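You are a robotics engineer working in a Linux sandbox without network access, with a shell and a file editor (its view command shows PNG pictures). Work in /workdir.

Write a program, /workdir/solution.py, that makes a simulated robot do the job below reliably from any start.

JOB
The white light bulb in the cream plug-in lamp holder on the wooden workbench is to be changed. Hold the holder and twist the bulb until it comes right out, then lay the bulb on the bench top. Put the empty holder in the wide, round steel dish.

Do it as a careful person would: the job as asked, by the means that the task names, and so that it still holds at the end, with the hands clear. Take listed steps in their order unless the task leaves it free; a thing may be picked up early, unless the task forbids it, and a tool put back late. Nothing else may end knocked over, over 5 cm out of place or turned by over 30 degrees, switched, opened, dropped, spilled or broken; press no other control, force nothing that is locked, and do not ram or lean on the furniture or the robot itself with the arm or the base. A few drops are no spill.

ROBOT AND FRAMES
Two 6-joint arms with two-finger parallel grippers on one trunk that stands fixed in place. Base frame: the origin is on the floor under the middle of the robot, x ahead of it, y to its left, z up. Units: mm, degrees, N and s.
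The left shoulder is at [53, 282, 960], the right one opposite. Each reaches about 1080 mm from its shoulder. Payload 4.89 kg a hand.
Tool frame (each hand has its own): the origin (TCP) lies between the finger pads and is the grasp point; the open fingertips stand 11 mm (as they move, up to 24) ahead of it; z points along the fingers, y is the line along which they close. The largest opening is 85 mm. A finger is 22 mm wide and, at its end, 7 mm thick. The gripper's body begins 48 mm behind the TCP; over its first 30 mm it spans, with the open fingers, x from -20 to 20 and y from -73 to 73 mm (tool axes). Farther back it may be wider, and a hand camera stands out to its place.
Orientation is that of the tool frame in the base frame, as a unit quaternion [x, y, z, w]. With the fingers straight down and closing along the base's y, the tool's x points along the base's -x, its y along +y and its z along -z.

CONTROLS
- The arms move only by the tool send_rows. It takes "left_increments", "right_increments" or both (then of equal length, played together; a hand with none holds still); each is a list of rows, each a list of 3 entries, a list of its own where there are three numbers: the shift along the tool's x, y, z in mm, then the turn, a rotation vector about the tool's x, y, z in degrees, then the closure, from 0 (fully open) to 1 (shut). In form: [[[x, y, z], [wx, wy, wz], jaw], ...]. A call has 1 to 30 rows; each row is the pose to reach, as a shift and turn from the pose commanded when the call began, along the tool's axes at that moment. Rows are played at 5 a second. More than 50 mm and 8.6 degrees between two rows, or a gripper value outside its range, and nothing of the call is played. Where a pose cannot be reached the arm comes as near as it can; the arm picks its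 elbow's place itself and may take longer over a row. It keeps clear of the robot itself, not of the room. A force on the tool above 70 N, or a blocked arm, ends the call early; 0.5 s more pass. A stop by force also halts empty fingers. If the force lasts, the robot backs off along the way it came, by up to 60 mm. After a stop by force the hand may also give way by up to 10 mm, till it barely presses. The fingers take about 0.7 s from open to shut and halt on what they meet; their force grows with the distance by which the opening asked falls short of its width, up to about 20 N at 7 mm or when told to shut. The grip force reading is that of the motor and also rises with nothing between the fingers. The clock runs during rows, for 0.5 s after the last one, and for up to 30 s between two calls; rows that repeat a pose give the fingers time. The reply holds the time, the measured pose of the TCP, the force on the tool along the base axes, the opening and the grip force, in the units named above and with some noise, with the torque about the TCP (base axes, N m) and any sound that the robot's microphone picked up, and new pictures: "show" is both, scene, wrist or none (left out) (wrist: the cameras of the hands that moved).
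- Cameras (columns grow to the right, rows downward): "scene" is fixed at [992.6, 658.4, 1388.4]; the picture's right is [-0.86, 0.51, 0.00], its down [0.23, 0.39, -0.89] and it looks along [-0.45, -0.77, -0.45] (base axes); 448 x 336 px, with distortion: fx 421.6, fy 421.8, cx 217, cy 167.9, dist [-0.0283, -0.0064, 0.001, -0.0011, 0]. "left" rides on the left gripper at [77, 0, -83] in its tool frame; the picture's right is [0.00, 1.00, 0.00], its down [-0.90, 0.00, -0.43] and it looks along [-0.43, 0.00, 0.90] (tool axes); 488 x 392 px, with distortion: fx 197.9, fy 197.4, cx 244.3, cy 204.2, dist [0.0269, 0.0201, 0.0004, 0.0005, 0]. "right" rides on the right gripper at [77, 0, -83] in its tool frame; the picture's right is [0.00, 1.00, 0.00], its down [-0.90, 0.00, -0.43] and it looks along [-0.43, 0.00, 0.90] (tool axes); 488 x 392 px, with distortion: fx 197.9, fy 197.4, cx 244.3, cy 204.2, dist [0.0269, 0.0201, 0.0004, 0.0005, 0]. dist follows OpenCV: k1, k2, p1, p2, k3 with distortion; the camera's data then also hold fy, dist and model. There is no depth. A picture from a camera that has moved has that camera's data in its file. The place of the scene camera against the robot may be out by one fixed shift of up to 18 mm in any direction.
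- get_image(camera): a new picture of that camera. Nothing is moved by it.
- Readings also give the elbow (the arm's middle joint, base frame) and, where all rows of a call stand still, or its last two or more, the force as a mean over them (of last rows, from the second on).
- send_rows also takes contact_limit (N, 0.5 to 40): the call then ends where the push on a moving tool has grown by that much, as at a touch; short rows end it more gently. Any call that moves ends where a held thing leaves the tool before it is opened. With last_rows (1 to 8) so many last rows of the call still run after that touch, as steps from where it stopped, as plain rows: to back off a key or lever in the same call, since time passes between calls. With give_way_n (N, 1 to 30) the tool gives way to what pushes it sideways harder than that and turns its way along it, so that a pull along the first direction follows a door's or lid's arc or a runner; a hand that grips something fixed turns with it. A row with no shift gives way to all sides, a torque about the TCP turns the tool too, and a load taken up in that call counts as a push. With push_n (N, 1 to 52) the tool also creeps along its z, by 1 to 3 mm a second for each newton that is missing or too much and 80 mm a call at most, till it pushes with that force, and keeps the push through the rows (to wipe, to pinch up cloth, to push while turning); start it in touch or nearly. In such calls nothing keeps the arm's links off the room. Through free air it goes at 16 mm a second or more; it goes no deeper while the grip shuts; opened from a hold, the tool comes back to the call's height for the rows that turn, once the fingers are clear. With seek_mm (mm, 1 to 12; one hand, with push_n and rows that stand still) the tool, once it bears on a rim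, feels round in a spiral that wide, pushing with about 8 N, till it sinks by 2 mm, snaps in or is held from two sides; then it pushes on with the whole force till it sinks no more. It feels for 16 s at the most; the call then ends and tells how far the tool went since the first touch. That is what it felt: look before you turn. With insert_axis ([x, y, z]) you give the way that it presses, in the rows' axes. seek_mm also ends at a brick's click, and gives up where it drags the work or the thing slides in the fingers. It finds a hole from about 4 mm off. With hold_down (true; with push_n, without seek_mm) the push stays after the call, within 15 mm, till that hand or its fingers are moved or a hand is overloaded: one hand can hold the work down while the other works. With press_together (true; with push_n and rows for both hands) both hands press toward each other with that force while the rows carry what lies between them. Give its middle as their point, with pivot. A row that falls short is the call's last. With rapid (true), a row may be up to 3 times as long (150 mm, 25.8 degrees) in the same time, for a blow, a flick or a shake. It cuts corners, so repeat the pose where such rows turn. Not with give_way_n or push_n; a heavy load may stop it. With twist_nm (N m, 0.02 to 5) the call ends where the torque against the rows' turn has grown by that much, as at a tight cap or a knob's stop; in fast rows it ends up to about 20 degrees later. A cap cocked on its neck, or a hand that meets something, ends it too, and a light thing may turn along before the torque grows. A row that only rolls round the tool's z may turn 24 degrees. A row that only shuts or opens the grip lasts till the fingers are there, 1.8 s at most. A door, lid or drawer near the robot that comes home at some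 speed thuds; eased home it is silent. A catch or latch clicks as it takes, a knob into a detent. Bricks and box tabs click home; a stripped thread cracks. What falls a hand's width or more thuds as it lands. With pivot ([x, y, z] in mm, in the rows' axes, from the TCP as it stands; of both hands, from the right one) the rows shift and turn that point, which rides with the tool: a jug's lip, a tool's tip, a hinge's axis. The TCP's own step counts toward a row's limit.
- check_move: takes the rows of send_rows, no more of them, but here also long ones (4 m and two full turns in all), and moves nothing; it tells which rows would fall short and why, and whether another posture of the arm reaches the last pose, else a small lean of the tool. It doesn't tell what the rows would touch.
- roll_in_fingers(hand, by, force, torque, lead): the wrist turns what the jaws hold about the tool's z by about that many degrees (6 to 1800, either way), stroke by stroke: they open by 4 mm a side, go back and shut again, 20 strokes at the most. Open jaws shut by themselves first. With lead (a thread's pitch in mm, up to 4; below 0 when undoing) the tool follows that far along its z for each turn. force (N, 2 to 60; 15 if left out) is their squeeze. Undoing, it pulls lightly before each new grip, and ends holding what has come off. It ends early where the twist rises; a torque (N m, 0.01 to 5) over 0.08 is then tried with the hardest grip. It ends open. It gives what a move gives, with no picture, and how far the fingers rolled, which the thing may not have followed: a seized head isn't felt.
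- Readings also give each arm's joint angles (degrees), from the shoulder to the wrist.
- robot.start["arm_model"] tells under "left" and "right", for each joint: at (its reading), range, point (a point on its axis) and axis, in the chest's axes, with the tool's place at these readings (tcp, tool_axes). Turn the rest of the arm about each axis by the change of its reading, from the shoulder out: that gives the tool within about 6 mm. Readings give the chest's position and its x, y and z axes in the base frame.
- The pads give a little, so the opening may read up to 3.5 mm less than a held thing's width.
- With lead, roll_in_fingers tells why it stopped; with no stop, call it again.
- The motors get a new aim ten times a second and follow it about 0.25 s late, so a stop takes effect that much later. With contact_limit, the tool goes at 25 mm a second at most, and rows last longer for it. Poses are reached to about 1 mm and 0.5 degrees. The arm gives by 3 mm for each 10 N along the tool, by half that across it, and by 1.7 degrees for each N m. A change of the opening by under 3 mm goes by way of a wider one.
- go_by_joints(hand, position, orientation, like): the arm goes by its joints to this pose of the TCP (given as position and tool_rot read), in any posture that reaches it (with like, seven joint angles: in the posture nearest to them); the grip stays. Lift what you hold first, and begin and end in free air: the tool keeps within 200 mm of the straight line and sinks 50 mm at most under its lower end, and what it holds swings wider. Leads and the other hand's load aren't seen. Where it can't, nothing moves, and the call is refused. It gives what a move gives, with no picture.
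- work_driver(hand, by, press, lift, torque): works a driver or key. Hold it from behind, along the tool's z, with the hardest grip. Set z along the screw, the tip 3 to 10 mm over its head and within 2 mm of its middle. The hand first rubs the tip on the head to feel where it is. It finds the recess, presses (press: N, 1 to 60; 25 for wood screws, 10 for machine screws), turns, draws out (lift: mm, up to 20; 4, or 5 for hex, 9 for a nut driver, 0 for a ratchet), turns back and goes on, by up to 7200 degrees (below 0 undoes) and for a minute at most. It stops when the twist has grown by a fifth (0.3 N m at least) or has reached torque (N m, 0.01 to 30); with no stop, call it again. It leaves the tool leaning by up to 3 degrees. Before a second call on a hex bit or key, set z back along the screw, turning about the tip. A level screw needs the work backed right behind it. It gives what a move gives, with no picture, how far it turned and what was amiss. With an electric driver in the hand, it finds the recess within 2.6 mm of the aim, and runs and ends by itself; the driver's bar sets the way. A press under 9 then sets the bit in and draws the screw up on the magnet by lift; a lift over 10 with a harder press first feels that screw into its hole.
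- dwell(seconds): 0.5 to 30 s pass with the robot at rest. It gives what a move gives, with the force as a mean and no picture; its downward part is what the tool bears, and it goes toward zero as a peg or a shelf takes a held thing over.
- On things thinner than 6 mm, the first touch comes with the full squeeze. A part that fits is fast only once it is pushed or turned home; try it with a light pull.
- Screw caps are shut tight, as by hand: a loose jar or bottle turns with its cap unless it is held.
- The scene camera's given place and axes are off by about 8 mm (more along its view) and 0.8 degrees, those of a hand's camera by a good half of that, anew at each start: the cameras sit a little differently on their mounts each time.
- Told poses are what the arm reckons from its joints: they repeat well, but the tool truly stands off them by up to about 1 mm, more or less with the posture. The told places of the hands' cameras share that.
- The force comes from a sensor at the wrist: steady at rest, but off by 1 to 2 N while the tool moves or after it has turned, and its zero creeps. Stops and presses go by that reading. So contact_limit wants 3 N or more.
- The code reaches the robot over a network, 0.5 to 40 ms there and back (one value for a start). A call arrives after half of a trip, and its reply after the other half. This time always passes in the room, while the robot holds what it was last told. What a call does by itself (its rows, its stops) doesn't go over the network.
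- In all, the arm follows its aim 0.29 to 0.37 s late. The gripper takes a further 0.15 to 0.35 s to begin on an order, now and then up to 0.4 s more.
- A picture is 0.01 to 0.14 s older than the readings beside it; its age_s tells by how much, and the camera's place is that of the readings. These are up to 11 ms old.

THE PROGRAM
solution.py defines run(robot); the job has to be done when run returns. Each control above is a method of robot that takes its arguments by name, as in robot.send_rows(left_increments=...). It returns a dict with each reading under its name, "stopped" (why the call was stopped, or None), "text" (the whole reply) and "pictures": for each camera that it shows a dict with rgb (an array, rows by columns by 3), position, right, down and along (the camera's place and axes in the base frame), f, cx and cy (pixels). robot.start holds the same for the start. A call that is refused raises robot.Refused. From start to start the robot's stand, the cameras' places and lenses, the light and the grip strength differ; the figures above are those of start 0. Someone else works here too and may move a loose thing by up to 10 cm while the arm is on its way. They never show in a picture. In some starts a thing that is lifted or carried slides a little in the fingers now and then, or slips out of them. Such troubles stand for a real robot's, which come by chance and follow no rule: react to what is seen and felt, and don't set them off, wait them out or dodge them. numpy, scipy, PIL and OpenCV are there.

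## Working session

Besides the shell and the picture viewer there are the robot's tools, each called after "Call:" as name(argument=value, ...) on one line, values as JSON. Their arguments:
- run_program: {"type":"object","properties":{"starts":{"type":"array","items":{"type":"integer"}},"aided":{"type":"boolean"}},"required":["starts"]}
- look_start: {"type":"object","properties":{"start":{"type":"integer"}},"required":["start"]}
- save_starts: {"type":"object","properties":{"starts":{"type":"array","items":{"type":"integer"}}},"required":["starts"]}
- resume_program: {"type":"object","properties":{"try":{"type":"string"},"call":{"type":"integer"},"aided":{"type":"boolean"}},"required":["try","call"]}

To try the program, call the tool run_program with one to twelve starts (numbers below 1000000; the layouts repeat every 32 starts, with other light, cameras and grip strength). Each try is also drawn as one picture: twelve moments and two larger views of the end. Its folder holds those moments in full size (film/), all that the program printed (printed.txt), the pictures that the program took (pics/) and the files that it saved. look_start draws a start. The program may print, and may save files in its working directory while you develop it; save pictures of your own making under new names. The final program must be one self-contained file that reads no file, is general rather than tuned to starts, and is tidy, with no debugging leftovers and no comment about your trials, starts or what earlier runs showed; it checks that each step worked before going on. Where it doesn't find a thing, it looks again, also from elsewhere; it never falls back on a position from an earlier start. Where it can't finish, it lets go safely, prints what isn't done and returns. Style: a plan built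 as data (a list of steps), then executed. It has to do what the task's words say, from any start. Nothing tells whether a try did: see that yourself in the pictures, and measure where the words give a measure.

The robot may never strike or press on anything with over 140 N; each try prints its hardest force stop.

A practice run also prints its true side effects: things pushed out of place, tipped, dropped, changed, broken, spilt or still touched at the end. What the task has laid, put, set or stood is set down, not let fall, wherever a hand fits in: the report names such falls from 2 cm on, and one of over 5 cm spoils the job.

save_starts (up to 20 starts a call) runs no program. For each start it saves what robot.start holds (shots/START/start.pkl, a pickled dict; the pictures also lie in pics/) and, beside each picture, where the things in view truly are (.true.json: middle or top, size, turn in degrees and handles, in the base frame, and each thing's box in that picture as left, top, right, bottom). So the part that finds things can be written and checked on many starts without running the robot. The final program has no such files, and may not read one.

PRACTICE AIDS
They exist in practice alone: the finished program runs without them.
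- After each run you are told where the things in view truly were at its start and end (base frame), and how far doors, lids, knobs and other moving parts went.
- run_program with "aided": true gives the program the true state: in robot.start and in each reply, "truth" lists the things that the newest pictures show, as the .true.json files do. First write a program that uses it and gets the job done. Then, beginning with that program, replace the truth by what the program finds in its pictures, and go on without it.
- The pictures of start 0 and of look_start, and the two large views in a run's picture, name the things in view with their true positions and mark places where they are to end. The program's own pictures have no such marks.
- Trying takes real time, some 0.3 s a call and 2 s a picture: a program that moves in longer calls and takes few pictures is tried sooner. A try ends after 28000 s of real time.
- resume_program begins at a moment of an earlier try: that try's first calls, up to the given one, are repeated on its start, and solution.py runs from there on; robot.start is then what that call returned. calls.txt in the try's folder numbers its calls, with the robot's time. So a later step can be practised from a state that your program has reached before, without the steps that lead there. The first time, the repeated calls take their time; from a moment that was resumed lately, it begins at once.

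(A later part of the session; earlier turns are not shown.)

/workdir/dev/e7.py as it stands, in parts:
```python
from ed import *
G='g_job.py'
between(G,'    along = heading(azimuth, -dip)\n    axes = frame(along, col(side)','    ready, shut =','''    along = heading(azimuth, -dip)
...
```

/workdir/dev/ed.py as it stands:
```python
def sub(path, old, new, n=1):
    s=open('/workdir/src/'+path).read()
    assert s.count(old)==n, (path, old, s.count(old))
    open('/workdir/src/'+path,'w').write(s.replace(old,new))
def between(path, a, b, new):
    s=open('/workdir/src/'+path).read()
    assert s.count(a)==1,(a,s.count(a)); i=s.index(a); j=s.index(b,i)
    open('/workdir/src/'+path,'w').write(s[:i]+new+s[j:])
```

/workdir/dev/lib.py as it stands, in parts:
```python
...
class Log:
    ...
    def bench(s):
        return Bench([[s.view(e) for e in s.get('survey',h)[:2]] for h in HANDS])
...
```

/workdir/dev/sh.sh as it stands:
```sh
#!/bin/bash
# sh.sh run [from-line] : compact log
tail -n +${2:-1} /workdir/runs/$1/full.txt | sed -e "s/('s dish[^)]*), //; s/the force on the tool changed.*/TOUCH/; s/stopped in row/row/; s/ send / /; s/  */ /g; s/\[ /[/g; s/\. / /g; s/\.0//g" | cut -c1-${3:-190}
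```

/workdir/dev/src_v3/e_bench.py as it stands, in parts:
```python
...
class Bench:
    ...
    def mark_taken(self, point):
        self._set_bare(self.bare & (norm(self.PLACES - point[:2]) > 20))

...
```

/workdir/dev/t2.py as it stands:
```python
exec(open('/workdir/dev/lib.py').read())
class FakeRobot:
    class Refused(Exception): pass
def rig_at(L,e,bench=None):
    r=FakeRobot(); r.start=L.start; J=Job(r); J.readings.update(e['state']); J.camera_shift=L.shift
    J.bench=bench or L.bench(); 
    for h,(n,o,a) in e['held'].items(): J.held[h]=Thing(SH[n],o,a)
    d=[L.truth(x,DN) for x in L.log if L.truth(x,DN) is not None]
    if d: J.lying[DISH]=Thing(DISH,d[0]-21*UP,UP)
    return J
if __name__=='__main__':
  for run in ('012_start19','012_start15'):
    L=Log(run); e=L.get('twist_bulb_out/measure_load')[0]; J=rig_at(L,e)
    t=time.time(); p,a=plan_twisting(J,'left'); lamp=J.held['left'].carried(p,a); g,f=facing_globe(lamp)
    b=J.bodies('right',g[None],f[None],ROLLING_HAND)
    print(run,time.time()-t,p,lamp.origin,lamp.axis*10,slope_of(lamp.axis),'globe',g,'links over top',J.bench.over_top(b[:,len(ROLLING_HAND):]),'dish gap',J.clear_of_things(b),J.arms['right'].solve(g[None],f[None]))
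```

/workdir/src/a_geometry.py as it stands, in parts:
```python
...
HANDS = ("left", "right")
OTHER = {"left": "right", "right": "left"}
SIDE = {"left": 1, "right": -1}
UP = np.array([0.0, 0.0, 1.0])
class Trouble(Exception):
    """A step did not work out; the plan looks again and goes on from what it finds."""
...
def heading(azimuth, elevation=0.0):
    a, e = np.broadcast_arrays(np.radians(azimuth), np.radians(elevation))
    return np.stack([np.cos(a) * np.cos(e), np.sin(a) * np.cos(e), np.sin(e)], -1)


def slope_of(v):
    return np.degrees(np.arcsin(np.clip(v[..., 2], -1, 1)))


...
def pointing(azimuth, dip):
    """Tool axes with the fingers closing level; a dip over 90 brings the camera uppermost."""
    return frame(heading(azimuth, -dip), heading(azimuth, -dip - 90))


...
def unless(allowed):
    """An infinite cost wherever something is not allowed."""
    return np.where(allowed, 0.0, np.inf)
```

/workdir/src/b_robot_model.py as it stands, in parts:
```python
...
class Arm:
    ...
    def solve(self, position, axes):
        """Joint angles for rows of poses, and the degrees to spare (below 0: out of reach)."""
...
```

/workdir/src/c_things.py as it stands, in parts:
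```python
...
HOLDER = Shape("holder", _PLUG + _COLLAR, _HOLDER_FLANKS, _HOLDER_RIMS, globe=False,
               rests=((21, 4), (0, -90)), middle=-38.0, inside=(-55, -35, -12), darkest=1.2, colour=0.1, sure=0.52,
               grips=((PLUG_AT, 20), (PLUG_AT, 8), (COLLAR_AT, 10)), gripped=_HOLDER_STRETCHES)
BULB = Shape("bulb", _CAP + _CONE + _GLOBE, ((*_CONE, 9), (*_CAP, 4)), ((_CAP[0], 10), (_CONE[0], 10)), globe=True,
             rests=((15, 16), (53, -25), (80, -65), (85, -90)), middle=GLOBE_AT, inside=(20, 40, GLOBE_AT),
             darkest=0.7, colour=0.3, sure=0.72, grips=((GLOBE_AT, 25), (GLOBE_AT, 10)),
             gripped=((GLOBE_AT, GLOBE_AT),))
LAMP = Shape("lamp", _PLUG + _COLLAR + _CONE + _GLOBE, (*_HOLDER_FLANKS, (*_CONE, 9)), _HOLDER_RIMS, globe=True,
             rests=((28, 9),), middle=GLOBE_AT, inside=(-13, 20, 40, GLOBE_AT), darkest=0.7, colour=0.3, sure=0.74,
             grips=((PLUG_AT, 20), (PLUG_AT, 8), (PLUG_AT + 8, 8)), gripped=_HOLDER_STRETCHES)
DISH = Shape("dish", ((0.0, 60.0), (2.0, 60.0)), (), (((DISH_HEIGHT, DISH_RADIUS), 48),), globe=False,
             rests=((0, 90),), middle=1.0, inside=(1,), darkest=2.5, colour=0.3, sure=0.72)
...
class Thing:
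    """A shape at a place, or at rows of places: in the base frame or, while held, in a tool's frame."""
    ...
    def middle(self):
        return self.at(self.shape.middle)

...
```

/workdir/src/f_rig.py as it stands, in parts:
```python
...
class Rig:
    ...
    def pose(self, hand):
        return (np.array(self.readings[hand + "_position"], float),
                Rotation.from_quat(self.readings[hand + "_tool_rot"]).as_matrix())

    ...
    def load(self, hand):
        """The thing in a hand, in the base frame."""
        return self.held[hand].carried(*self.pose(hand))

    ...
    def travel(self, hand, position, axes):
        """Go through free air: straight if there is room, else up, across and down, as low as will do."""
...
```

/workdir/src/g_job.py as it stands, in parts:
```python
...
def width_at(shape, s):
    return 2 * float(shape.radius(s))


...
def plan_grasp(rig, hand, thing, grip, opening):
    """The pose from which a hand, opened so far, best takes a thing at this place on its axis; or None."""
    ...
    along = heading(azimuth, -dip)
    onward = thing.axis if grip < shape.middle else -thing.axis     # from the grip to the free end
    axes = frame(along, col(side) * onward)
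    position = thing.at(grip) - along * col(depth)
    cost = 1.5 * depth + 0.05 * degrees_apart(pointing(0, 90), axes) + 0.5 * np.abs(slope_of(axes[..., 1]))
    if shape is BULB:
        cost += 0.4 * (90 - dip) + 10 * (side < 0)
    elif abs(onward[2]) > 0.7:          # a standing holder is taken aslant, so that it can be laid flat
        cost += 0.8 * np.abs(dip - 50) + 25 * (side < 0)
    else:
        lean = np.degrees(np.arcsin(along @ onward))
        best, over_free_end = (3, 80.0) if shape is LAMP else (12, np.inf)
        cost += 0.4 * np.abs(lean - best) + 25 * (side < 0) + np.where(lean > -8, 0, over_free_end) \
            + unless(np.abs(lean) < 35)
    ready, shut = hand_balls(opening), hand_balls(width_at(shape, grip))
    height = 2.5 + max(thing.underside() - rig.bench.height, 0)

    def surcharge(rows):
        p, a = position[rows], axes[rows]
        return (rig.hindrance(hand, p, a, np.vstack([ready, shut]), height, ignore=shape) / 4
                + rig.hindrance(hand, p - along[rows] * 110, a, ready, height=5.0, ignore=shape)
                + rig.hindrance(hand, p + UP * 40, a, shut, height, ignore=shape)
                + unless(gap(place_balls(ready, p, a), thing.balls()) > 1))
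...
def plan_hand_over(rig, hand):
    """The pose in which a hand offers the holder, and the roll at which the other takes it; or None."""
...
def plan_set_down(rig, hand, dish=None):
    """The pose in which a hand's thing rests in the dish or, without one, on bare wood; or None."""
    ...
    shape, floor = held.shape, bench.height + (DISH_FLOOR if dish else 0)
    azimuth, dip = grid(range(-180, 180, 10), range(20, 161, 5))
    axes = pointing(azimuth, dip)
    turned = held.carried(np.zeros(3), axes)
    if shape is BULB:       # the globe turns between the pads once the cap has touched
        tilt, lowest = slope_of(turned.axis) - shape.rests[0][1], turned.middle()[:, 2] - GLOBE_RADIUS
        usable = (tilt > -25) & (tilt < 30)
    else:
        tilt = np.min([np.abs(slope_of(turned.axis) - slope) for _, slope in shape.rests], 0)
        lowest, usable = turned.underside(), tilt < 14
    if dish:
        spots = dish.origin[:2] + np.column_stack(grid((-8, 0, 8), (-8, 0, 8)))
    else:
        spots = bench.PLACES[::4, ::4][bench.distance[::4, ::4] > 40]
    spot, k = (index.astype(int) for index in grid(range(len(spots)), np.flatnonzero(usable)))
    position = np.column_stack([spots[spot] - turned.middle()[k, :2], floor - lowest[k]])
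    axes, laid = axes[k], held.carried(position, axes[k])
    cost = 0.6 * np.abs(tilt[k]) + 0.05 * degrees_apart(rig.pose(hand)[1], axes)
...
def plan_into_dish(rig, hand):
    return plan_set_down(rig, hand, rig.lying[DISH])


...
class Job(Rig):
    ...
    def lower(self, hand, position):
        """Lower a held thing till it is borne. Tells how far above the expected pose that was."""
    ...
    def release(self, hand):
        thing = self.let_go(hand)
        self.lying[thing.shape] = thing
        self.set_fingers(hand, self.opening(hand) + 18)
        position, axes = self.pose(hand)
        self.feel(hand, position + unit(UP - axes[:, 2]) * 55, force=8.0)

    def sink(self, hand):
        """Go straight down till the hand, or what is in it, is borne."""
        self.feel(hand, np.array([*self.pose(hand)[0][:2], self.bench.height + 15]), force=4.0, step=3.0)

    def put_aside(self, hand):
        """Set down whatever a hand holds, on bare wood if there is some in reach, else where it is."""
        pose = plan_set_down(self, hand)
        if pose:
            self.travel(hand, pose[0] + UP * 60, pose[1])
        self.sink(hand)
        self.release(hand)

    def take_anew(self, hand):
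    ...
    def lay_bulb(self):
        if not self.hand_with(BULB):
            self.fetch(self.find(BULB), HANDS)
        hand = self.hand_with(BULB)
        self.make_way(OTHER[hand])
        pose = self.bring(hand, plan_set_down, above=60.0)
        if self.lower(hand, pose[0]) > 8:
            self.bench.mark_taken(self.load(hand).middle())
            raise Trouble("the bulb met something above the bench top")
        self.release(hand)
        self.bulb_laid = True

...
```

```bash
cd /workdir; dev/sh.sh 017_start3 1 190 | grep -A70 "INJECT drop" | grep -v "make_way\|dwel\|STEP\|recover" | head -56 | cut -c1-180
```

```text
 172 INJECT drop b
 176.5 #59 lay_bulb/lower/feel right 18 [769.6 203.9 940.3] z [1 8 -6.] w 54.7 q [24 56 57 146 50 136.] F [-0.1, 0.1, 1.1] row 3 (right hand): TOUCH
 177.9 #60 lay_bulb/lower/feel right 17 [770.7 206.1 939.9] z [1 8 -6.] w 54.7 q [24 57 56 146 50 136.] F [-0.6, 1, 1.8] row 4 (right hand): TOUCH
 179.2 #61 lay_bulb/lower/feel right 17 [770.5 206.2 940 ] z [1 8 -6.] w 54.7 q [24 57 56 146 50 136.] F [-0.3, 0, 1.5] row 4 (right hand): TOUCH
 180.5 #62 lay_bulb/lower/feel right 17 [770.3 206.2 940 ] z [1 8 -6.] w 54.7 q [24 57 56 146 50 136.] F [0.5, 0.7, 1.3] row 4 (right hand): TOUCH
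 180.5 TROUBLE
 183 OK
 183 PLAN plan_set_down 0.6s [833 245.8 909.7]
 189.5 #64 lay_bulb/bring/travel right 26 [823.8 240.2 967.5] z [5 4 -7.] w 54.7 q [32 62 39 145 86 23.] F [5.1, 1.4, -1.1] 
 191.2 #65 lay_bulb/bring/travel right 5 [832.9 245.3 970.1] z [6 4 -7.] w 54.7 q [34 65 35 145 93 3.] F [5.4, 2.7, -1.7] 
 191.2 #66 PIC 21 lay_bulb/bring/measure_load right [('holder', [826, 399, 947], 59), ('t bulb', [864, 265, 951], 21)]
 191.2 FIT bulb m=0.34 at [860.9 261.1 955.9] az -147 sl 50 err [-3.1 -3.9 4.9] shift 24
 191.2 PLAN plan_set_down 0.6s [733.4 259.6 929.1]
 198.4 #67 lay_bulb/bring/travel right 26 [746.3 257.8 986.3] z [8 -1 -6.] w 54.4 q [46 64 37 140 128 -119.] F [7.4, 3.7, -3.7] 
 200 #68 lay_bulb/bring/travel right 5 [733.7 260.2 988.6] z [8 -1 -6.] w 54.4 q [47 65 35 138 134 -138.] F [7.2, 4.5, -4.1] 
 200 #69 PIC 22 lay_bulb/bring/measure_load right [('holder', [826, 399, 947], 59), ('t bulb', [757, 254, 955], 80)]
 200 FIT bulb m=0.35 at [752.2 257.4 959.1] az 169 sl 30 err [-4.8 3.4 4.1] shift 2
 202.8 #70 lay_bulb/lower/feel right 8 [743.6 257.6 959.9] z [8 -1 -6.] w 54.4 q [47 68 35 141 133 -139.] F [-0.6, -0.3, 0.6] 
 205.6 #71 lay_bulb/lower/feel right 19 [736.4 259.1 940.4] z [8 -1 -6.] w 54.1 q [47 68 37 143 134 -138.] F [-0.2, 0.2, 0.7] row 11 (right hand): TOUCH
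 206.9 #72 lay_bulb/lower/feel right 8 [738.5 258.2 940.3] z [8 -1 -6.] w 54.1 q [47 68 37 143 134 -138.] F [0.5, 0.2, 2.4] row 4 (right hand): TOUCH
 208.3 #73 lay_bulb/lower/feel right 8 [738.7 258 940.2] z [8 -1 -6.] w 54.1 q [47 68 37 143 134 -138.] F [0.9, 0, 3.1] row 4 (right hand): TOUCH
 209.7 #74 lay_bulb/lower/feel right 8 [738.8 257.8 940.2] z [8 -1 -6.] w 54.1 q [47 68 37 143 134 -138.] F [1.5, 0.2, 3.5] row 4 (right hand): TOUCH
 209.7 TROUBLE
 212.2 OK
 212.2 PLAN plan_set_down 0.2s [750.1 147.9 929.3]
 215.3 #76 lay_bulb/bring/travel right 11 [750.6 148.1 988.7] z [8 -3 -6.] w 54.1 q [42 55 55 144 136 -133.] F [-0.5, 0.2, 0.3] 
 215.3 #77 PIC 23 lay_bulb/bring/measure_load right [('holder', [826, 399, 947], 59), ('t bulb', [771, 139, 953], 74)]
 215.3 FIT bulb m=0.35 at [769.4 142.4 969 ] az 160 sl 13 err [-1.6 3.4 16 ] shift 23
 215.3 PLAN plan_set_down 0.1s [752.3 146.6 924.9]
 217.2 #78 lay_bulb/bring/travel right 2 [752.5 146 984.4] z [7 -3 -6.] w 54.1 q [41 54 54 138 132 -131.] F [0.1, 0.3, 0.4] 
 217.2 #79 PIC 24 lay_bulb/bring/measure_load right [('holder', [826, 399, 947], 59), ('t bulb', [770, 138, 947], 69)]
 217.2 FIT bulb m=0.36 at [758.2 144.2 967.1] az 159 sl 23 err [-11.8 6.2 20.1] shift 13
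 217.2 PLAN plan_set_down 0.1s [763.1 143.4 919.3]
 219 #80 lay_bulb/bring/travel right 2 [763.6 143.8 979.5] z [7 -3 -6.] w 54.1 q [40 55 52 137 132 -131.] F [-0.7, -0.1, 0.2] 
 219 #81 PIC 25 lay_bulb/bring/measure_load right [('holder', [826, 399, 947], 59), ('t bulb', [781, 136, 942], 69)]
 219 FIT bulb m=0.40 at [769.1 142 962.1] az 159 sl 23 err [-11.9 6 20.1] shift 0
 222 #82 lay_bulb/lower/feel right 8 [772.9 139.7 948.8] z [7 -3 -6.] w 54.1 q [40 58 52 140 131 -132.] F [0.1, 0.7, 0] 
 223.7 #83 lay_bulb/lower/feel right 18 [769.9 140.8 941.3] z [7 -3 -6.] w 54.1 q [40 58 53 141 132 -132.] F [0.2, -0.4, 0.4] row 6 (right hand): TOUCH
 225.1 #84 lay_bulb/lower/feel right 13 [771.9 140.6 941.2] z [7 -3 -6.] w 54.1 q [40 58 53 142 132 -132.] F [-0.3, -0.3, 1] row 4 (right hand): TOUCH
 226.3 #85 lay_bulb/lower/feel right 13 [771 140.2 941.3] z [7 -3 -6.] w 54.1 q [40 58 53 142 132 -132.] F [0.4, 0.5, 1.4] row 4 (right hand): TOUCH
 227.6 #86 lay_bulb/lower/feel right 13 [770.8 140.1 941.3] z [7 -3 -6.] w 54.1 q [40 58 53 142 132 -132.] F [-0.7, -0.9, 1.8] row 4 (right hand): TOUCH
 227.6 TROUBLE
 230.1 OK
 230.1 PLAN plan_set_down 0.3s [844.9 245.7 918.3]
 233.3 #88 lay_bulb/bring/travel right 11 [845.1 245.4 977 ] z [7 1 -7.] w 54.1 q [37 74 16 132 109 -160.] F [0, -0.6, -0.4] 
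 233.3 #89 PIC 26 lay_bulb/bring/measure_load right [('holder', [826, 399, 947], 59), ('t bulb', [862, 247, 939], 69)]
 233.3 FIT bulb m=0.35 at [850.4 246.6 961.2] az -171 sl 28 err [-11.6 -0.4 22.2] shift 2
 236.2 #90 lay_bulb/lower/feel right 8 [854.7 247.2 948.5] z [7 1 -7.] w 54.1 q [37 78 10 131 108 -160.] F [0.1, 0.4, -0.3] 
 237.8 #91 lay_bulb/lower/feel right 18 [852.6 247.1 942.2] z [7 1 -7.] w 53.6 q [37 77 14 133 109 -160.] F [-0.7, 0.4, 1.4] row 5 (right hand): TOUCH
 239.3 #92 lay_bulb/lower/feel right 14 [855 248.2 942.3] z [7 1 -7.] w 53.6 q [37 79 11 132 109 -160.] F [0.8, -0.7, 2.6] row 5 (right hand): TOUCH
 240.6 #93 lay_bulb/lower/feel right 14 [854.4 248.4 942.2] z [7 1 -7.] w 53.6 q [37 79 11 132 109 -160.] F [0.5, 0.7, 2.5] row 4 (right hand): TOUCH
 242 #94 lay_bulb/lower/feel right 14 [854.3 247.7 942.2] z [7 1 -7.] w 53.6 q [37 78 12 132 108 -160.] F [1.3, 0.3, 2.3] row 4 (right hand): TOUCH
 242 TROUBLE
 244.5 OK
 244.5 PLAN plan_set_down 0.5s [1000.3 -275.7 917.2]
 250.9 #96 lay_bulb/bring/travel right 26 [873.7 -72.8 1021.2] z [7 -3 -7.] w 53.6 q [22 46 63 147 121 -148.] F [-0.6, 0, -0.5] 
```

```bash
cd /workdir; for s in 3 10; do echo == $s; dev/sh.sh 017_start$s 1 190 | grep -v "make_way\|dwel\|STEP\|recover" | grep "FIT\|PLAN\|SEARCH\|TROUBLE\|lower\|set_fingers" | tail -22 | cut -c1-150; done
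```

```text
== 3
 283.3 FIT bulb m=0.68 at [916.4 -38.1 918.7] az 172 sl 14 err [-1.6 1.9 2.7]
 283.3 FIT bulb m=0.68 at [916.4 -38.1 918.7] az 172 sl 14 err [-1.6 1.9 2.7]
 287 FIT bulb m=0.65 at [916.7 -38.8 917.5] az 173 sl 15 err [-1.3 1.2 1.5]
 287 FIT bulb m=0.65 at [916.7 -38.8 917.5] az 173 sl 15 err [-1.3 1.2 1.5]
 292 #112 lay_bulb/fetch/pick_up/close_on/set_fingers right 3 [898.5 -36 922.9] z [3 -1 -10.] w 59.2 q [18 60 36 111 99 -155.] F [0.2, 0.2, 2.2] 
 293.6 FIT bulb m=0.54 at [915.5 -37.6 952.2] az 172 sl 13 err [-2.5 1.4 1.2] shift 3
 293.6 PLAN plan_set_down 0.2s [993.1 -269.4 911.4]
 298.3 FIT bulb m=0.63 at [1012 -275.8 961.5] az 160 sl 14 err [0 1.2 -3.5] shift 7
 301.4 #117 lay_bulb/lower/feel right 8 [1004.8 -273 941.5] z [3 -1 -9.] w 58.8 q [3 66 24 108 98 -158.] F [-0.7, -0.7, -0.7] 
 305.1 #118 lay_bulb/lower/feel right 19 [992.4 -269.4 910.6] z [3 -1 -9.] w 58.8 q [3 63 33 115 98 -158.] F [0.4, 0.4, 0.8] row 16 (right hand): TOUC
 306.9 #119 lay_bulb/release/set_fingers right 3 [992.4 -269.5 910.6] z [3 -1 -9.] w 77.2 q [3 63 33 115 98 -158.] F [0.2, 0.2, 0.3] 
 321.5 SEARCH 1.5s bulb m=0.95 at [1010.7 -276.8 907.9] az 162 sl 16 err [-0.3 -0.8 2.9] | bulb m=0.68 at [1010 -277.5 919.4] az 159 sl -21 err [-1 -1
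 321.5 PLAN plan_set_down 0.1s [822.6 -184.8 951.3]
 321.5 PLAN plan_set_down 0.1s [822.6 -184.8 951.3]
 331.9 FIT holder m=0.51 at [831.4 -200.9 991.7] az -62 sl -84 err [-0.6 0.1 0.7] shift 7
 331.9 FIT dish m=0.82 at [831.5 -202.8 900.6] az 131 sl 89 err [1.5 -2.8 -0.4]
 331.9 FIT dish m=0.82 at [831.5 -202.7 900.6] az 133 sl 89 err [1.5 -2.7 -0.4]
 334.8 #130 put_holder_in_dish/lower/feel left 7 [823.1 -185.2 981.7] z [4 -7 -6.] w 32 q [23 56 56 162 61 -23.] F [-0.4, -0.1, 0] 
 338 #131 put_holder_in_dish/lower/feel left 24 [823 -184.9 957.3] z [4 -7 -6.] w 32 q [23 58 57 164 61 -23.] F [0.5, -0.4, 1.4] row 13 (left hand): T
 339.6 #132 put_holder_in_dish/release/set_fingers left 3 [823 -184.9 957.3] z [4 -7 -6.] w 49.6 q [23 58 57 164 61 -23.] F [0.2, -0.1, 0.3] 
 350.4 FIT dish m=0.75 at [830.6 -199.9 903.6] az 14 sl 89 err [0.6 0.1 2.6]
 350.4 SEARCH 1.2s holder m=0.68 at [835.9 -207.6 936.8] az 147 sl -90 err [0.9 -0.6 1.8] | holder m=0.43 at [837.1 -208.3 915.4] az 82 sl 2 err [2.1 
== 10
 238.6 TROUBLE
 266.3 SEARCH 2.9s bulb m=0.94 at [878 211.3 908 ] az -122 sl 16 err [2 -0.7 3 ] | bulb m=0.62 at [861.6 189.7 926.2] az 36 sl -59 err [-14.4 -22.3 21
 276.1 SEARCH 1.8s holder m=0.69 at [847.8 109.1 902.1] az 140 sl 4 err [0.8 0.1 4.1] | holder m=0.45 at [836.3 123.2 904.7] az -40 sl -8 err [-10.7 1
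 281.4 PLAN plan_grasp 0.7s [852.3 99.3 916.7]
 286.5 FIT holder m=0.62 at [847.9 108.6 897.7] az 140 sl 4 err [0.9 -0.4 -0.3]
 286.5 FIT holder m=0.62 at [847.8 108.6 897.8] az 140 sl 4 err [0.8 -0.4 -0.2]
 290.5 FIT holder m=0.67 at [847.4 109.1 898.8] az 140 sl 6 err [0.4 0.1 0.8]
 290.5 FIT holder m=0.67 at [847.4 109.1 898.9] az 140 sl 6 err [0.4 0.1 0.9]
 295.4 #99 put_holder_in_dish/fetch/pick_up/close_on/set_fingers right 3 [851.7 99 913 ] z [2 2 -10.] w 31.9 q [23 64 31 110 83 66.] F [0.2, 0.1, -0.1
 297.1 FIT holder m=0.50 at [848.3 111.6 928.1] az 128 sl -28 err [0.3 -0.4 1.1] shift 31
 297.1 PLAN plan_set_down 0.1s [921.6 -195.4 956.1]
 297.1 PLAN plan_set_down 0.1s [921.6 -195.4 956.1]
 302.4 FIT holder m=0.54 at [935.8 -204.2 994.4] az 149 sl -79 err [1.8 -1.2 -0.6] shift 9
 302.4 PLAN plan_set_down 0.1s [916.5 -191.6 959.9]
 304.4 FIT holder m=0.54 at [931.9 -200.7 996.9] az 150 sl -78 err [1.9 -0.7 -1.1] shift 1
 304.4 FIT dish m=0.78 at [929.8 -198.4 901.8] az 31 sl 89 err [-0.2 1.6 0.8]
 304.4 FIT dish m=0.78 at [929.8 -198.4 901.8] az 26 sl 89 err [-0.2 1.6 0.8]
 307.4 #107 put_holder_in_dish/lower/feel right 7 [916.2 -191.7 989.7] z [7 -4 -6.] w 32.5 q [15 50 66 162 126 30.] F [0.3, 0.2, 0.1] 
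 310.9 #108 put_holder_in_dish/lower/feel right 23 [916.4 -191.6 959.8] z [7 -4 -6.] w 32.5 q [15 52 68 165 126 30.] F [-0.4, 0.3, 1.4] row 15 (right 
 312.8 #109 put_holder_in_dish/release/set_fingers right 3 [916.4 -191.6 959.8] z [7 -4 -6.] w 50.5 q [15 52 68 165 126 30.] F [0.1, -0.2, 0.3] 
 321.9 FIT dish m=0.82 at [929.9 -199.3 902.4] az -178 sl 89 err [-0.1 0.7 1.4]
 321.9 SEARCH 1.6s holder m=0.62 at [923.4 -196.2 935.1] az 114 sl -89 err [0.4 -0.2 0.1] | holder m=0.28 at [928 -196.5 905.7] az -40 sl 4 err [5 -0.
```

```bash
cd /workdir; dev/sh.sh 017_start7 1 230 | grep -A40 "INJECT drop" | tail -41 | grep "SEARCH\|PLAN\|PIC\|TROU" | head -12| cut -c1-200
```

```text
 236.5 TROUBLE
 252.4 #85 PIC 27 check_bulb/find/close_look left [('holder', [912, 143, 898], 84), ('t bulb', [888, 232, 905], 74)]
 256.1 #87 PIC 28 check_bulb/find/close_look left [('holder', [912, 143, 898], 84), ('t bulb', [888, 232, 905], 74)]
 256.1 SEARCH 3.2s bulb m=0.90 at [887.8 230.8 908.7] az -120 sl 17 err [-0.2 -1.2 3.7] | bulb m=0.68 at [878.8 231.2 926.4] az -93 sl -33 err [-9.2 -0.8 21.4] | bulb m=0.65 at [874.9 217.7 933 ] az -
 262.1 #89 PIC 29 put_holder_in_dish/find/close_look right [('holder', [912, 143, 898], 84), ('t bulb', [888, 232, 905], 74)]
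 265.6 #91 PIC 30 put_holder_in_dish/find/close_look right [('holder', [912, 143, 898], 84), ('t bulb', [888, 232, 905], 74)]
 265.6 SEARCH 2s holder m=0.46 at [949.1 -341.7 911.9] az 91 sl 2 err [37.1 -484.7 13.9] | holder m=0.43 at [945.1 -325.3 911.4] az -86 sl -3 err [33.1 -468.3 13.4] | holder m=0.42 at [1001.2 -326.4 9
 269.9 #93 PIC 31 put_holder_in_dish/find/places_to_look/overview left [('holder', [912, 143, 898], 84), ('t bulb', [888, 232, 905], 74)]
 272.6 #95 PIC 32 put_holder_in_dish/find/places_to_look/overview left [('holder', [912, 143, 898], 84), ('t bulb', [888, 232, 905], 74)]
 275 SEARCH 1.7s holder m=0.65 at [912.8 140.4 898.2] az 160 sl 4 err [0.8 -2.6 0.2] | holder m=0.48 at [919.9 -7.4 903.9] az -89 sl 15 err [7.9 -150.4 5.9] | holder m=0.46 at [1017 49.8 914.8] az 1 s
 279.9 #98 PIC 33 put_holder_in_dish/find/close_look left [('holder', [912, 143, 898], 84), ('t bulb', [888, 232, 905], 74)]
 283.5 #100 PIC 34 put_holder_in_dish/find/close_look left [('holder', [912, 143, 898], 84), ('t bulb', [888, 232, 905], 74)]
```

```bash
cd /workdir; dev/sh.sh 017_start7 1 230 | grep -A16 "PIC 34 " | cut -c1-180; cat > dev/t15.py <<'E'
exec(open('/workdir/dev/t2.py').read().split("if __name__")[0])
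def park(J,o):
    q=J.arms[o].solve(np.array([[680,SIDE[o]*400,1180.]]),pointing(0,90)[None])[0][0]
    J.readings[o+'_position']=[680,SIDE[o]*400,1180.]; J.readings[o+'_tool_rot']=[0,1,0,0]; J.readings[o+'_joint angles']=[q[0],q[1],0,*q[2:]]
if __name__=='__main__':
    L=Log('017_start7'); J=rig_at(L,L.log[34]); print(J.bench.height)
    a=heading(160,4); th=Thing(HOLDER,np.array([912,142,901.])+40*a,a)
    b=heading(-120,17); bulb=Thing(BULB,np.array([887.8,230.8,908.7])-35*b,b)
    for withb in (0,1):
        if withb: J.lying[BULB]=bulb
        for (g,sp),h in product(HOLDER.grips,HANDS):
            park(J,OTHER[h]); r=plan_grasp(J,h,th,g,width_at(HOLDER,g)+sp); print(withb,g,sp,h,r and (r[0],r[1][:,2]*10))
E
python3 dev/t15.py
```

```text
 283.5 #100 PIC 34 put_holder_in_dish/find/close_look left [('holder', [912, 143, 898], 84), ('t bulb', [888, 232, 905], 74)]
 283.5 SEARCH 1.5s holder m=0.71 at [910.8 141.8 900.8] az 160 sl 6 err [-1.2 -1.2 2.8] | holder m=0.46 at [896.4 150.8 901.5] az -18 sl -4 err [-15.6 7.8 3.5] | holder m=0.41 at [
 288.6 #101 put_holder_in_dish/fetch/pick_up/make_way/travel left 14 [679.2 399.7 1181.1] z [0 0 -10.] w 85.3 q [-10 16 66 82 90 -10.] F [-0.8, -0.8, 1.4] 
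 288.6 PLAN plan_grasp 0.5s None
 292.2 #102 put_holder_in_dish/fetch/pick_up/make_way/travel right 12 [679.3 -399.9 1179.5] z [0 0 -10.] w 85.3 q [-11 16 66 82 90 -11.] F [1.1, -1.3, 1.3] 
 292.2 PLAN plan_grasp 0.2s None
 292.2 PLAN plan_grasp 0.4s None
 292.2 PLAN plan_grasp 0.2s None
 292.2 PLAN plan_grasp 1.2s None
 292.2 PLAN plan_grasp 3s None
 292.2 TROUBLE
 292.2 STEP recover bench 880.5
 299.7 #103 dwel recover right 0 [679.4 -400 1179.6] z [0 0 -10.] w 85.3 q [-11 16 66 82 90 -11.] F [0.8, -1.5, 1.6] 
 299.7 OK
 299.7 STEP see that the bulb lies there bench 880.5
 302.6 #104 check_bulb/find/close_look/travel left 11 [878.3 213.8 1054.3] z [1 -1 -10.] w 85.3 q [3 46 41 95 85 -31.] F [-1.6, -1.5, -0.6] 
 302.6 #105 PIC 35 check_bulb/find/close_look left [('holder', [912, 143, 898], 84), ('t bulb', [888, 232, 905], 74)]
880.5
0 -50.0 20 left None
0 -50.0 20 right None
0 -50.0 8 left None
0 -50.0 8 right None
0 -9.0 10 left (array([881.9, 153. , 910.1]), array([ 1.4, -0.6, -9.9]))
0 -9.0 10 right (array([874.4, 150.8, 916.6]), array([ 5.3,  1.1, -8.4]))
1 -50.0 20 left None
1 -50.0 20 right None
1 -50.0 8 left None
1 -50.0 8 right None
1 -9.0 10 left None
1 -9.0 10 right None
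```

```bash
cd /workdir/dev; python3 - <<'E'
from ed import *
G='g_job.py'
between(G,"        best, over_free_end =","    ready, shut =","""        cost += 0.4 * np.abs(lean - (3 if shape is LAMP else 12)) + 25 * (side < 0) + 80 * (lean < -8) \\
            + unless(np.abs(lean) < 35)
""")
sub(G,"""        tilt = np.min([np.abs(slope_of(turned.axis) - slope) for _, slope in shape.rests], 0)
""","""        tilt = np.min([np.abs(slope_of(turned.axis) - slope) for _, slope in shape.rests[:1 if dish else None]], 0)
""")
between(G,"""        if self.lower(hand, pose[0]) > 8:""","        self.release(hand)\n        self.bulb_laid","""        if self.lower(hand, pose[0]) > 8:
            self.bench.mark_taken(self.load(hand).middle())
            self.put_aside(hand)
            raise Trouble("the bulb met something above the bench top")
""")
sub(G,"""            self.travel(hand, pose[0] + UP * 60, pose[1])
        self.sink(hand)""","""            self.travel(hand, pose[0] + UP * 60, pose[1])
            self.lower(hand, pose[0])
        self.sink(hand)""")
E
python3 t15.py | tail -6
cat > t16.py <<'E'
exec(open('/workdir/dev/t15.py').read().split("if __name__=='__main__':\n    L=Log('017")[0])
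for run in ('017_start7','017_start5','017_start3'):
    L=Log(run); J=rig_at(L,L.get('survey')[-1]); print(run,J.lying[DISH].origin)
    for h in HANDS:
      park(J,'left'); park(J,'right')
      for grip,sgn in ((-50,1),(-9,-1),(-9,1)):
        row=[]
        for ang in range(-60,121,15):
            a=np.array([np.cos(np.radians(ang))*sgn,0,np.sin(np.radians(ang))*np.sign(-30-grip)])
            J.held={h:Thing(HOLDER,np.array([0,0,5.])-a*grip,a)}; J.readings[h+'_gripper_width']=width_at(HOLDER,grip)
            row.append(('D' if plan_into_dish(J,h) else '-')+('H' if plan_hand_over(J,h) else '-')+('B' if plan_set_down(J,h) else '-'))
        print(h,grip,sgn,' '.join(row))
      J.held={}; J.readings[h+'_gripper_width']=85
print('             ',' '.join('%3d'%a for a in range(-60,121,15)))
E
time timeout 560 python3 t16.py
```

```text
1 -50.0 20 left (array([919.9, 139.2, 910.2]), array([ 1.4, -0.6, -9.9]))
1 -50.0 20 right None
1 -50.0 8 left (array([919.9, 139.2, 910.2]), array([ 1.4, -0.6, -9.9]))
1 -50.0 8 right None
1 -9.0 10 left None
1 -9.0 10 right None
real	9m20.035s
user	8m23.962s
sys	0m0.467s
```

```bash
cd /workdir/dev; sed -i "s/for run in ('017_start7','017_start5','017_start3')/for run in sys.argv[1:]/; s/((-50,1),(-9,-1),(-9,1))/((-50,1),(-9,-1))/" t16.py; export OMP_NUM_THREADS=1; (timeout 550 python3 -u t16.py 017_start7 > o1.txt &) ; timeout 550 python3 -u t16.py 017_start3 > o2.txt; sleep 20; cat o1.txt o2.txt
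```

```text
017_start7 [ 930. -200.  880.]
left -50 1 --B --B --B -HB -HB -HB -HB --B --B --B --B --B --B
left -9 -1 --- --B --B --B -HB -HB -HB -HB DHB --B --- --- DHB
right -50 1 D-B D-B D-B DH- DH- DHB DHB D-B --B --B --- --B --B
right -9 -1 --- D-B D-B D-B DH- DHB DHB DHB DHB --B --- --- DHB
              -60 -45 -30 -15   0  15  30  45  60  75  90 105 120
017_start3 [ 830. -200.  880.]
left -50 1 D-B D-B D-B -HB -HB DHB DHB DHB --B --B --B --B --B
left -9 -1 --- D-B D-B DHB -HB DHB DHB DHB DHB --B --- --- DHB
right -50 1 D-B D-B D-B DHB DHB DHB DHB DHB --B --B --B --B --B
```

```bash
cd /workdir; sed -i 's/cost += 0.8 \* np.abs(dip - 50) + 25/cost += 0.8 * np.abs(dip - 41) + 25/' src/g_job.py; dev/sh.sh 016_start3 1 190 | grep -A30 "INJECT drop h" | grep -v "make_way\|dwel\|STEP\|OK" | cut -c1-170
```

```text
 273 INJECT drop h
 276.8 #99 PIC 32 put_holder_in_dish/bring/measure_load right [('holder', [820, -200, 912], 84), ('t bulb', [751, 233, 905], 74)]
 276.8 TROUBLE
 282.1 #101 recover/get_free/back_off/feel right 11 [794.7 -193.4 1038.3] z [2 -0 -10.] w 0 q [8 33 65 107 93 18.] F [0.3, 0.3, 0.7] 
 287.6 #103 check_bulb/find/close_look/travel left 10 [782.4 200 1051.6] z [0 0 -10.] w 85.2 q [7 36 55 92 90 -28.] F [1.2, 2.9, 0.3] 
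 287.6 #104 PIC 33 check_bulb/find/close_look left [('holder', [820, -200, 912], 84), ('t bulb', [751, 233, 905], 74)]
 291.3 #105 check_bulb/find/close_look/travel left 14 [783.1 231.5 1051.9] z [0 0 -10.] w 85.2 q [4 35 57 92 90 40.] F [0.6, 0.3, 1.5] 
 291.3 #106 PIC 34 check_bulb/find/close_look left [('holder', [820, -200, 912], 84), ('t bulb', [751, 233, 905], 74)]
 291.3 SEARCH 1.7s bulb m=0.96 at [752 232.5 907.3] az -64 sl 15 err [1 -0.5 2.3] | bulb m=0.76 at [752.5 225.1 925.9] az -50 sl -49 err [1.5 -7.9 20.9] | bulb m=0.66 at 
 295.9 #107 put_holder_in_dish/find/close_look/travel right 11 [853.7 -215.1 1051.2] z [-0 -0 -10.] w 85.2 q [5 49 33 82 90 40.] F [-1.2, -0.5, 0.4] 
 295.9 #108 PIC 35 put_holder_in_dish/find/close_look right [('holder', [820, -200, 912], 84), ('t bulb', [751, 233, 905], 74)]
 299.5 #109 put_holder_in_dish/find/close_look/travel right 14 [854 -184.3 1052.5] z [-0 0 -10.] w 85.2 q [7 51 29 80 90 -28.] F [1.5, -0.6, -1.1] 
 299.5 #110 PIC 36 put_holder_in_dish/find/close_look right [('holder', [820, -200, 912], 84), ('t bulb', [751, 233, 905], 74)]
 299.5 SEARCH 2s holder m=0.59 at [820.6 -200.4 912.1] az 173 sl 3 err [0.6 -0.4 0.1] | holder m=0.50 at [803.7 -200.3 908.9] az -10 sl -3 err [-16.3 -0.3 -3.1] | holder 
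```

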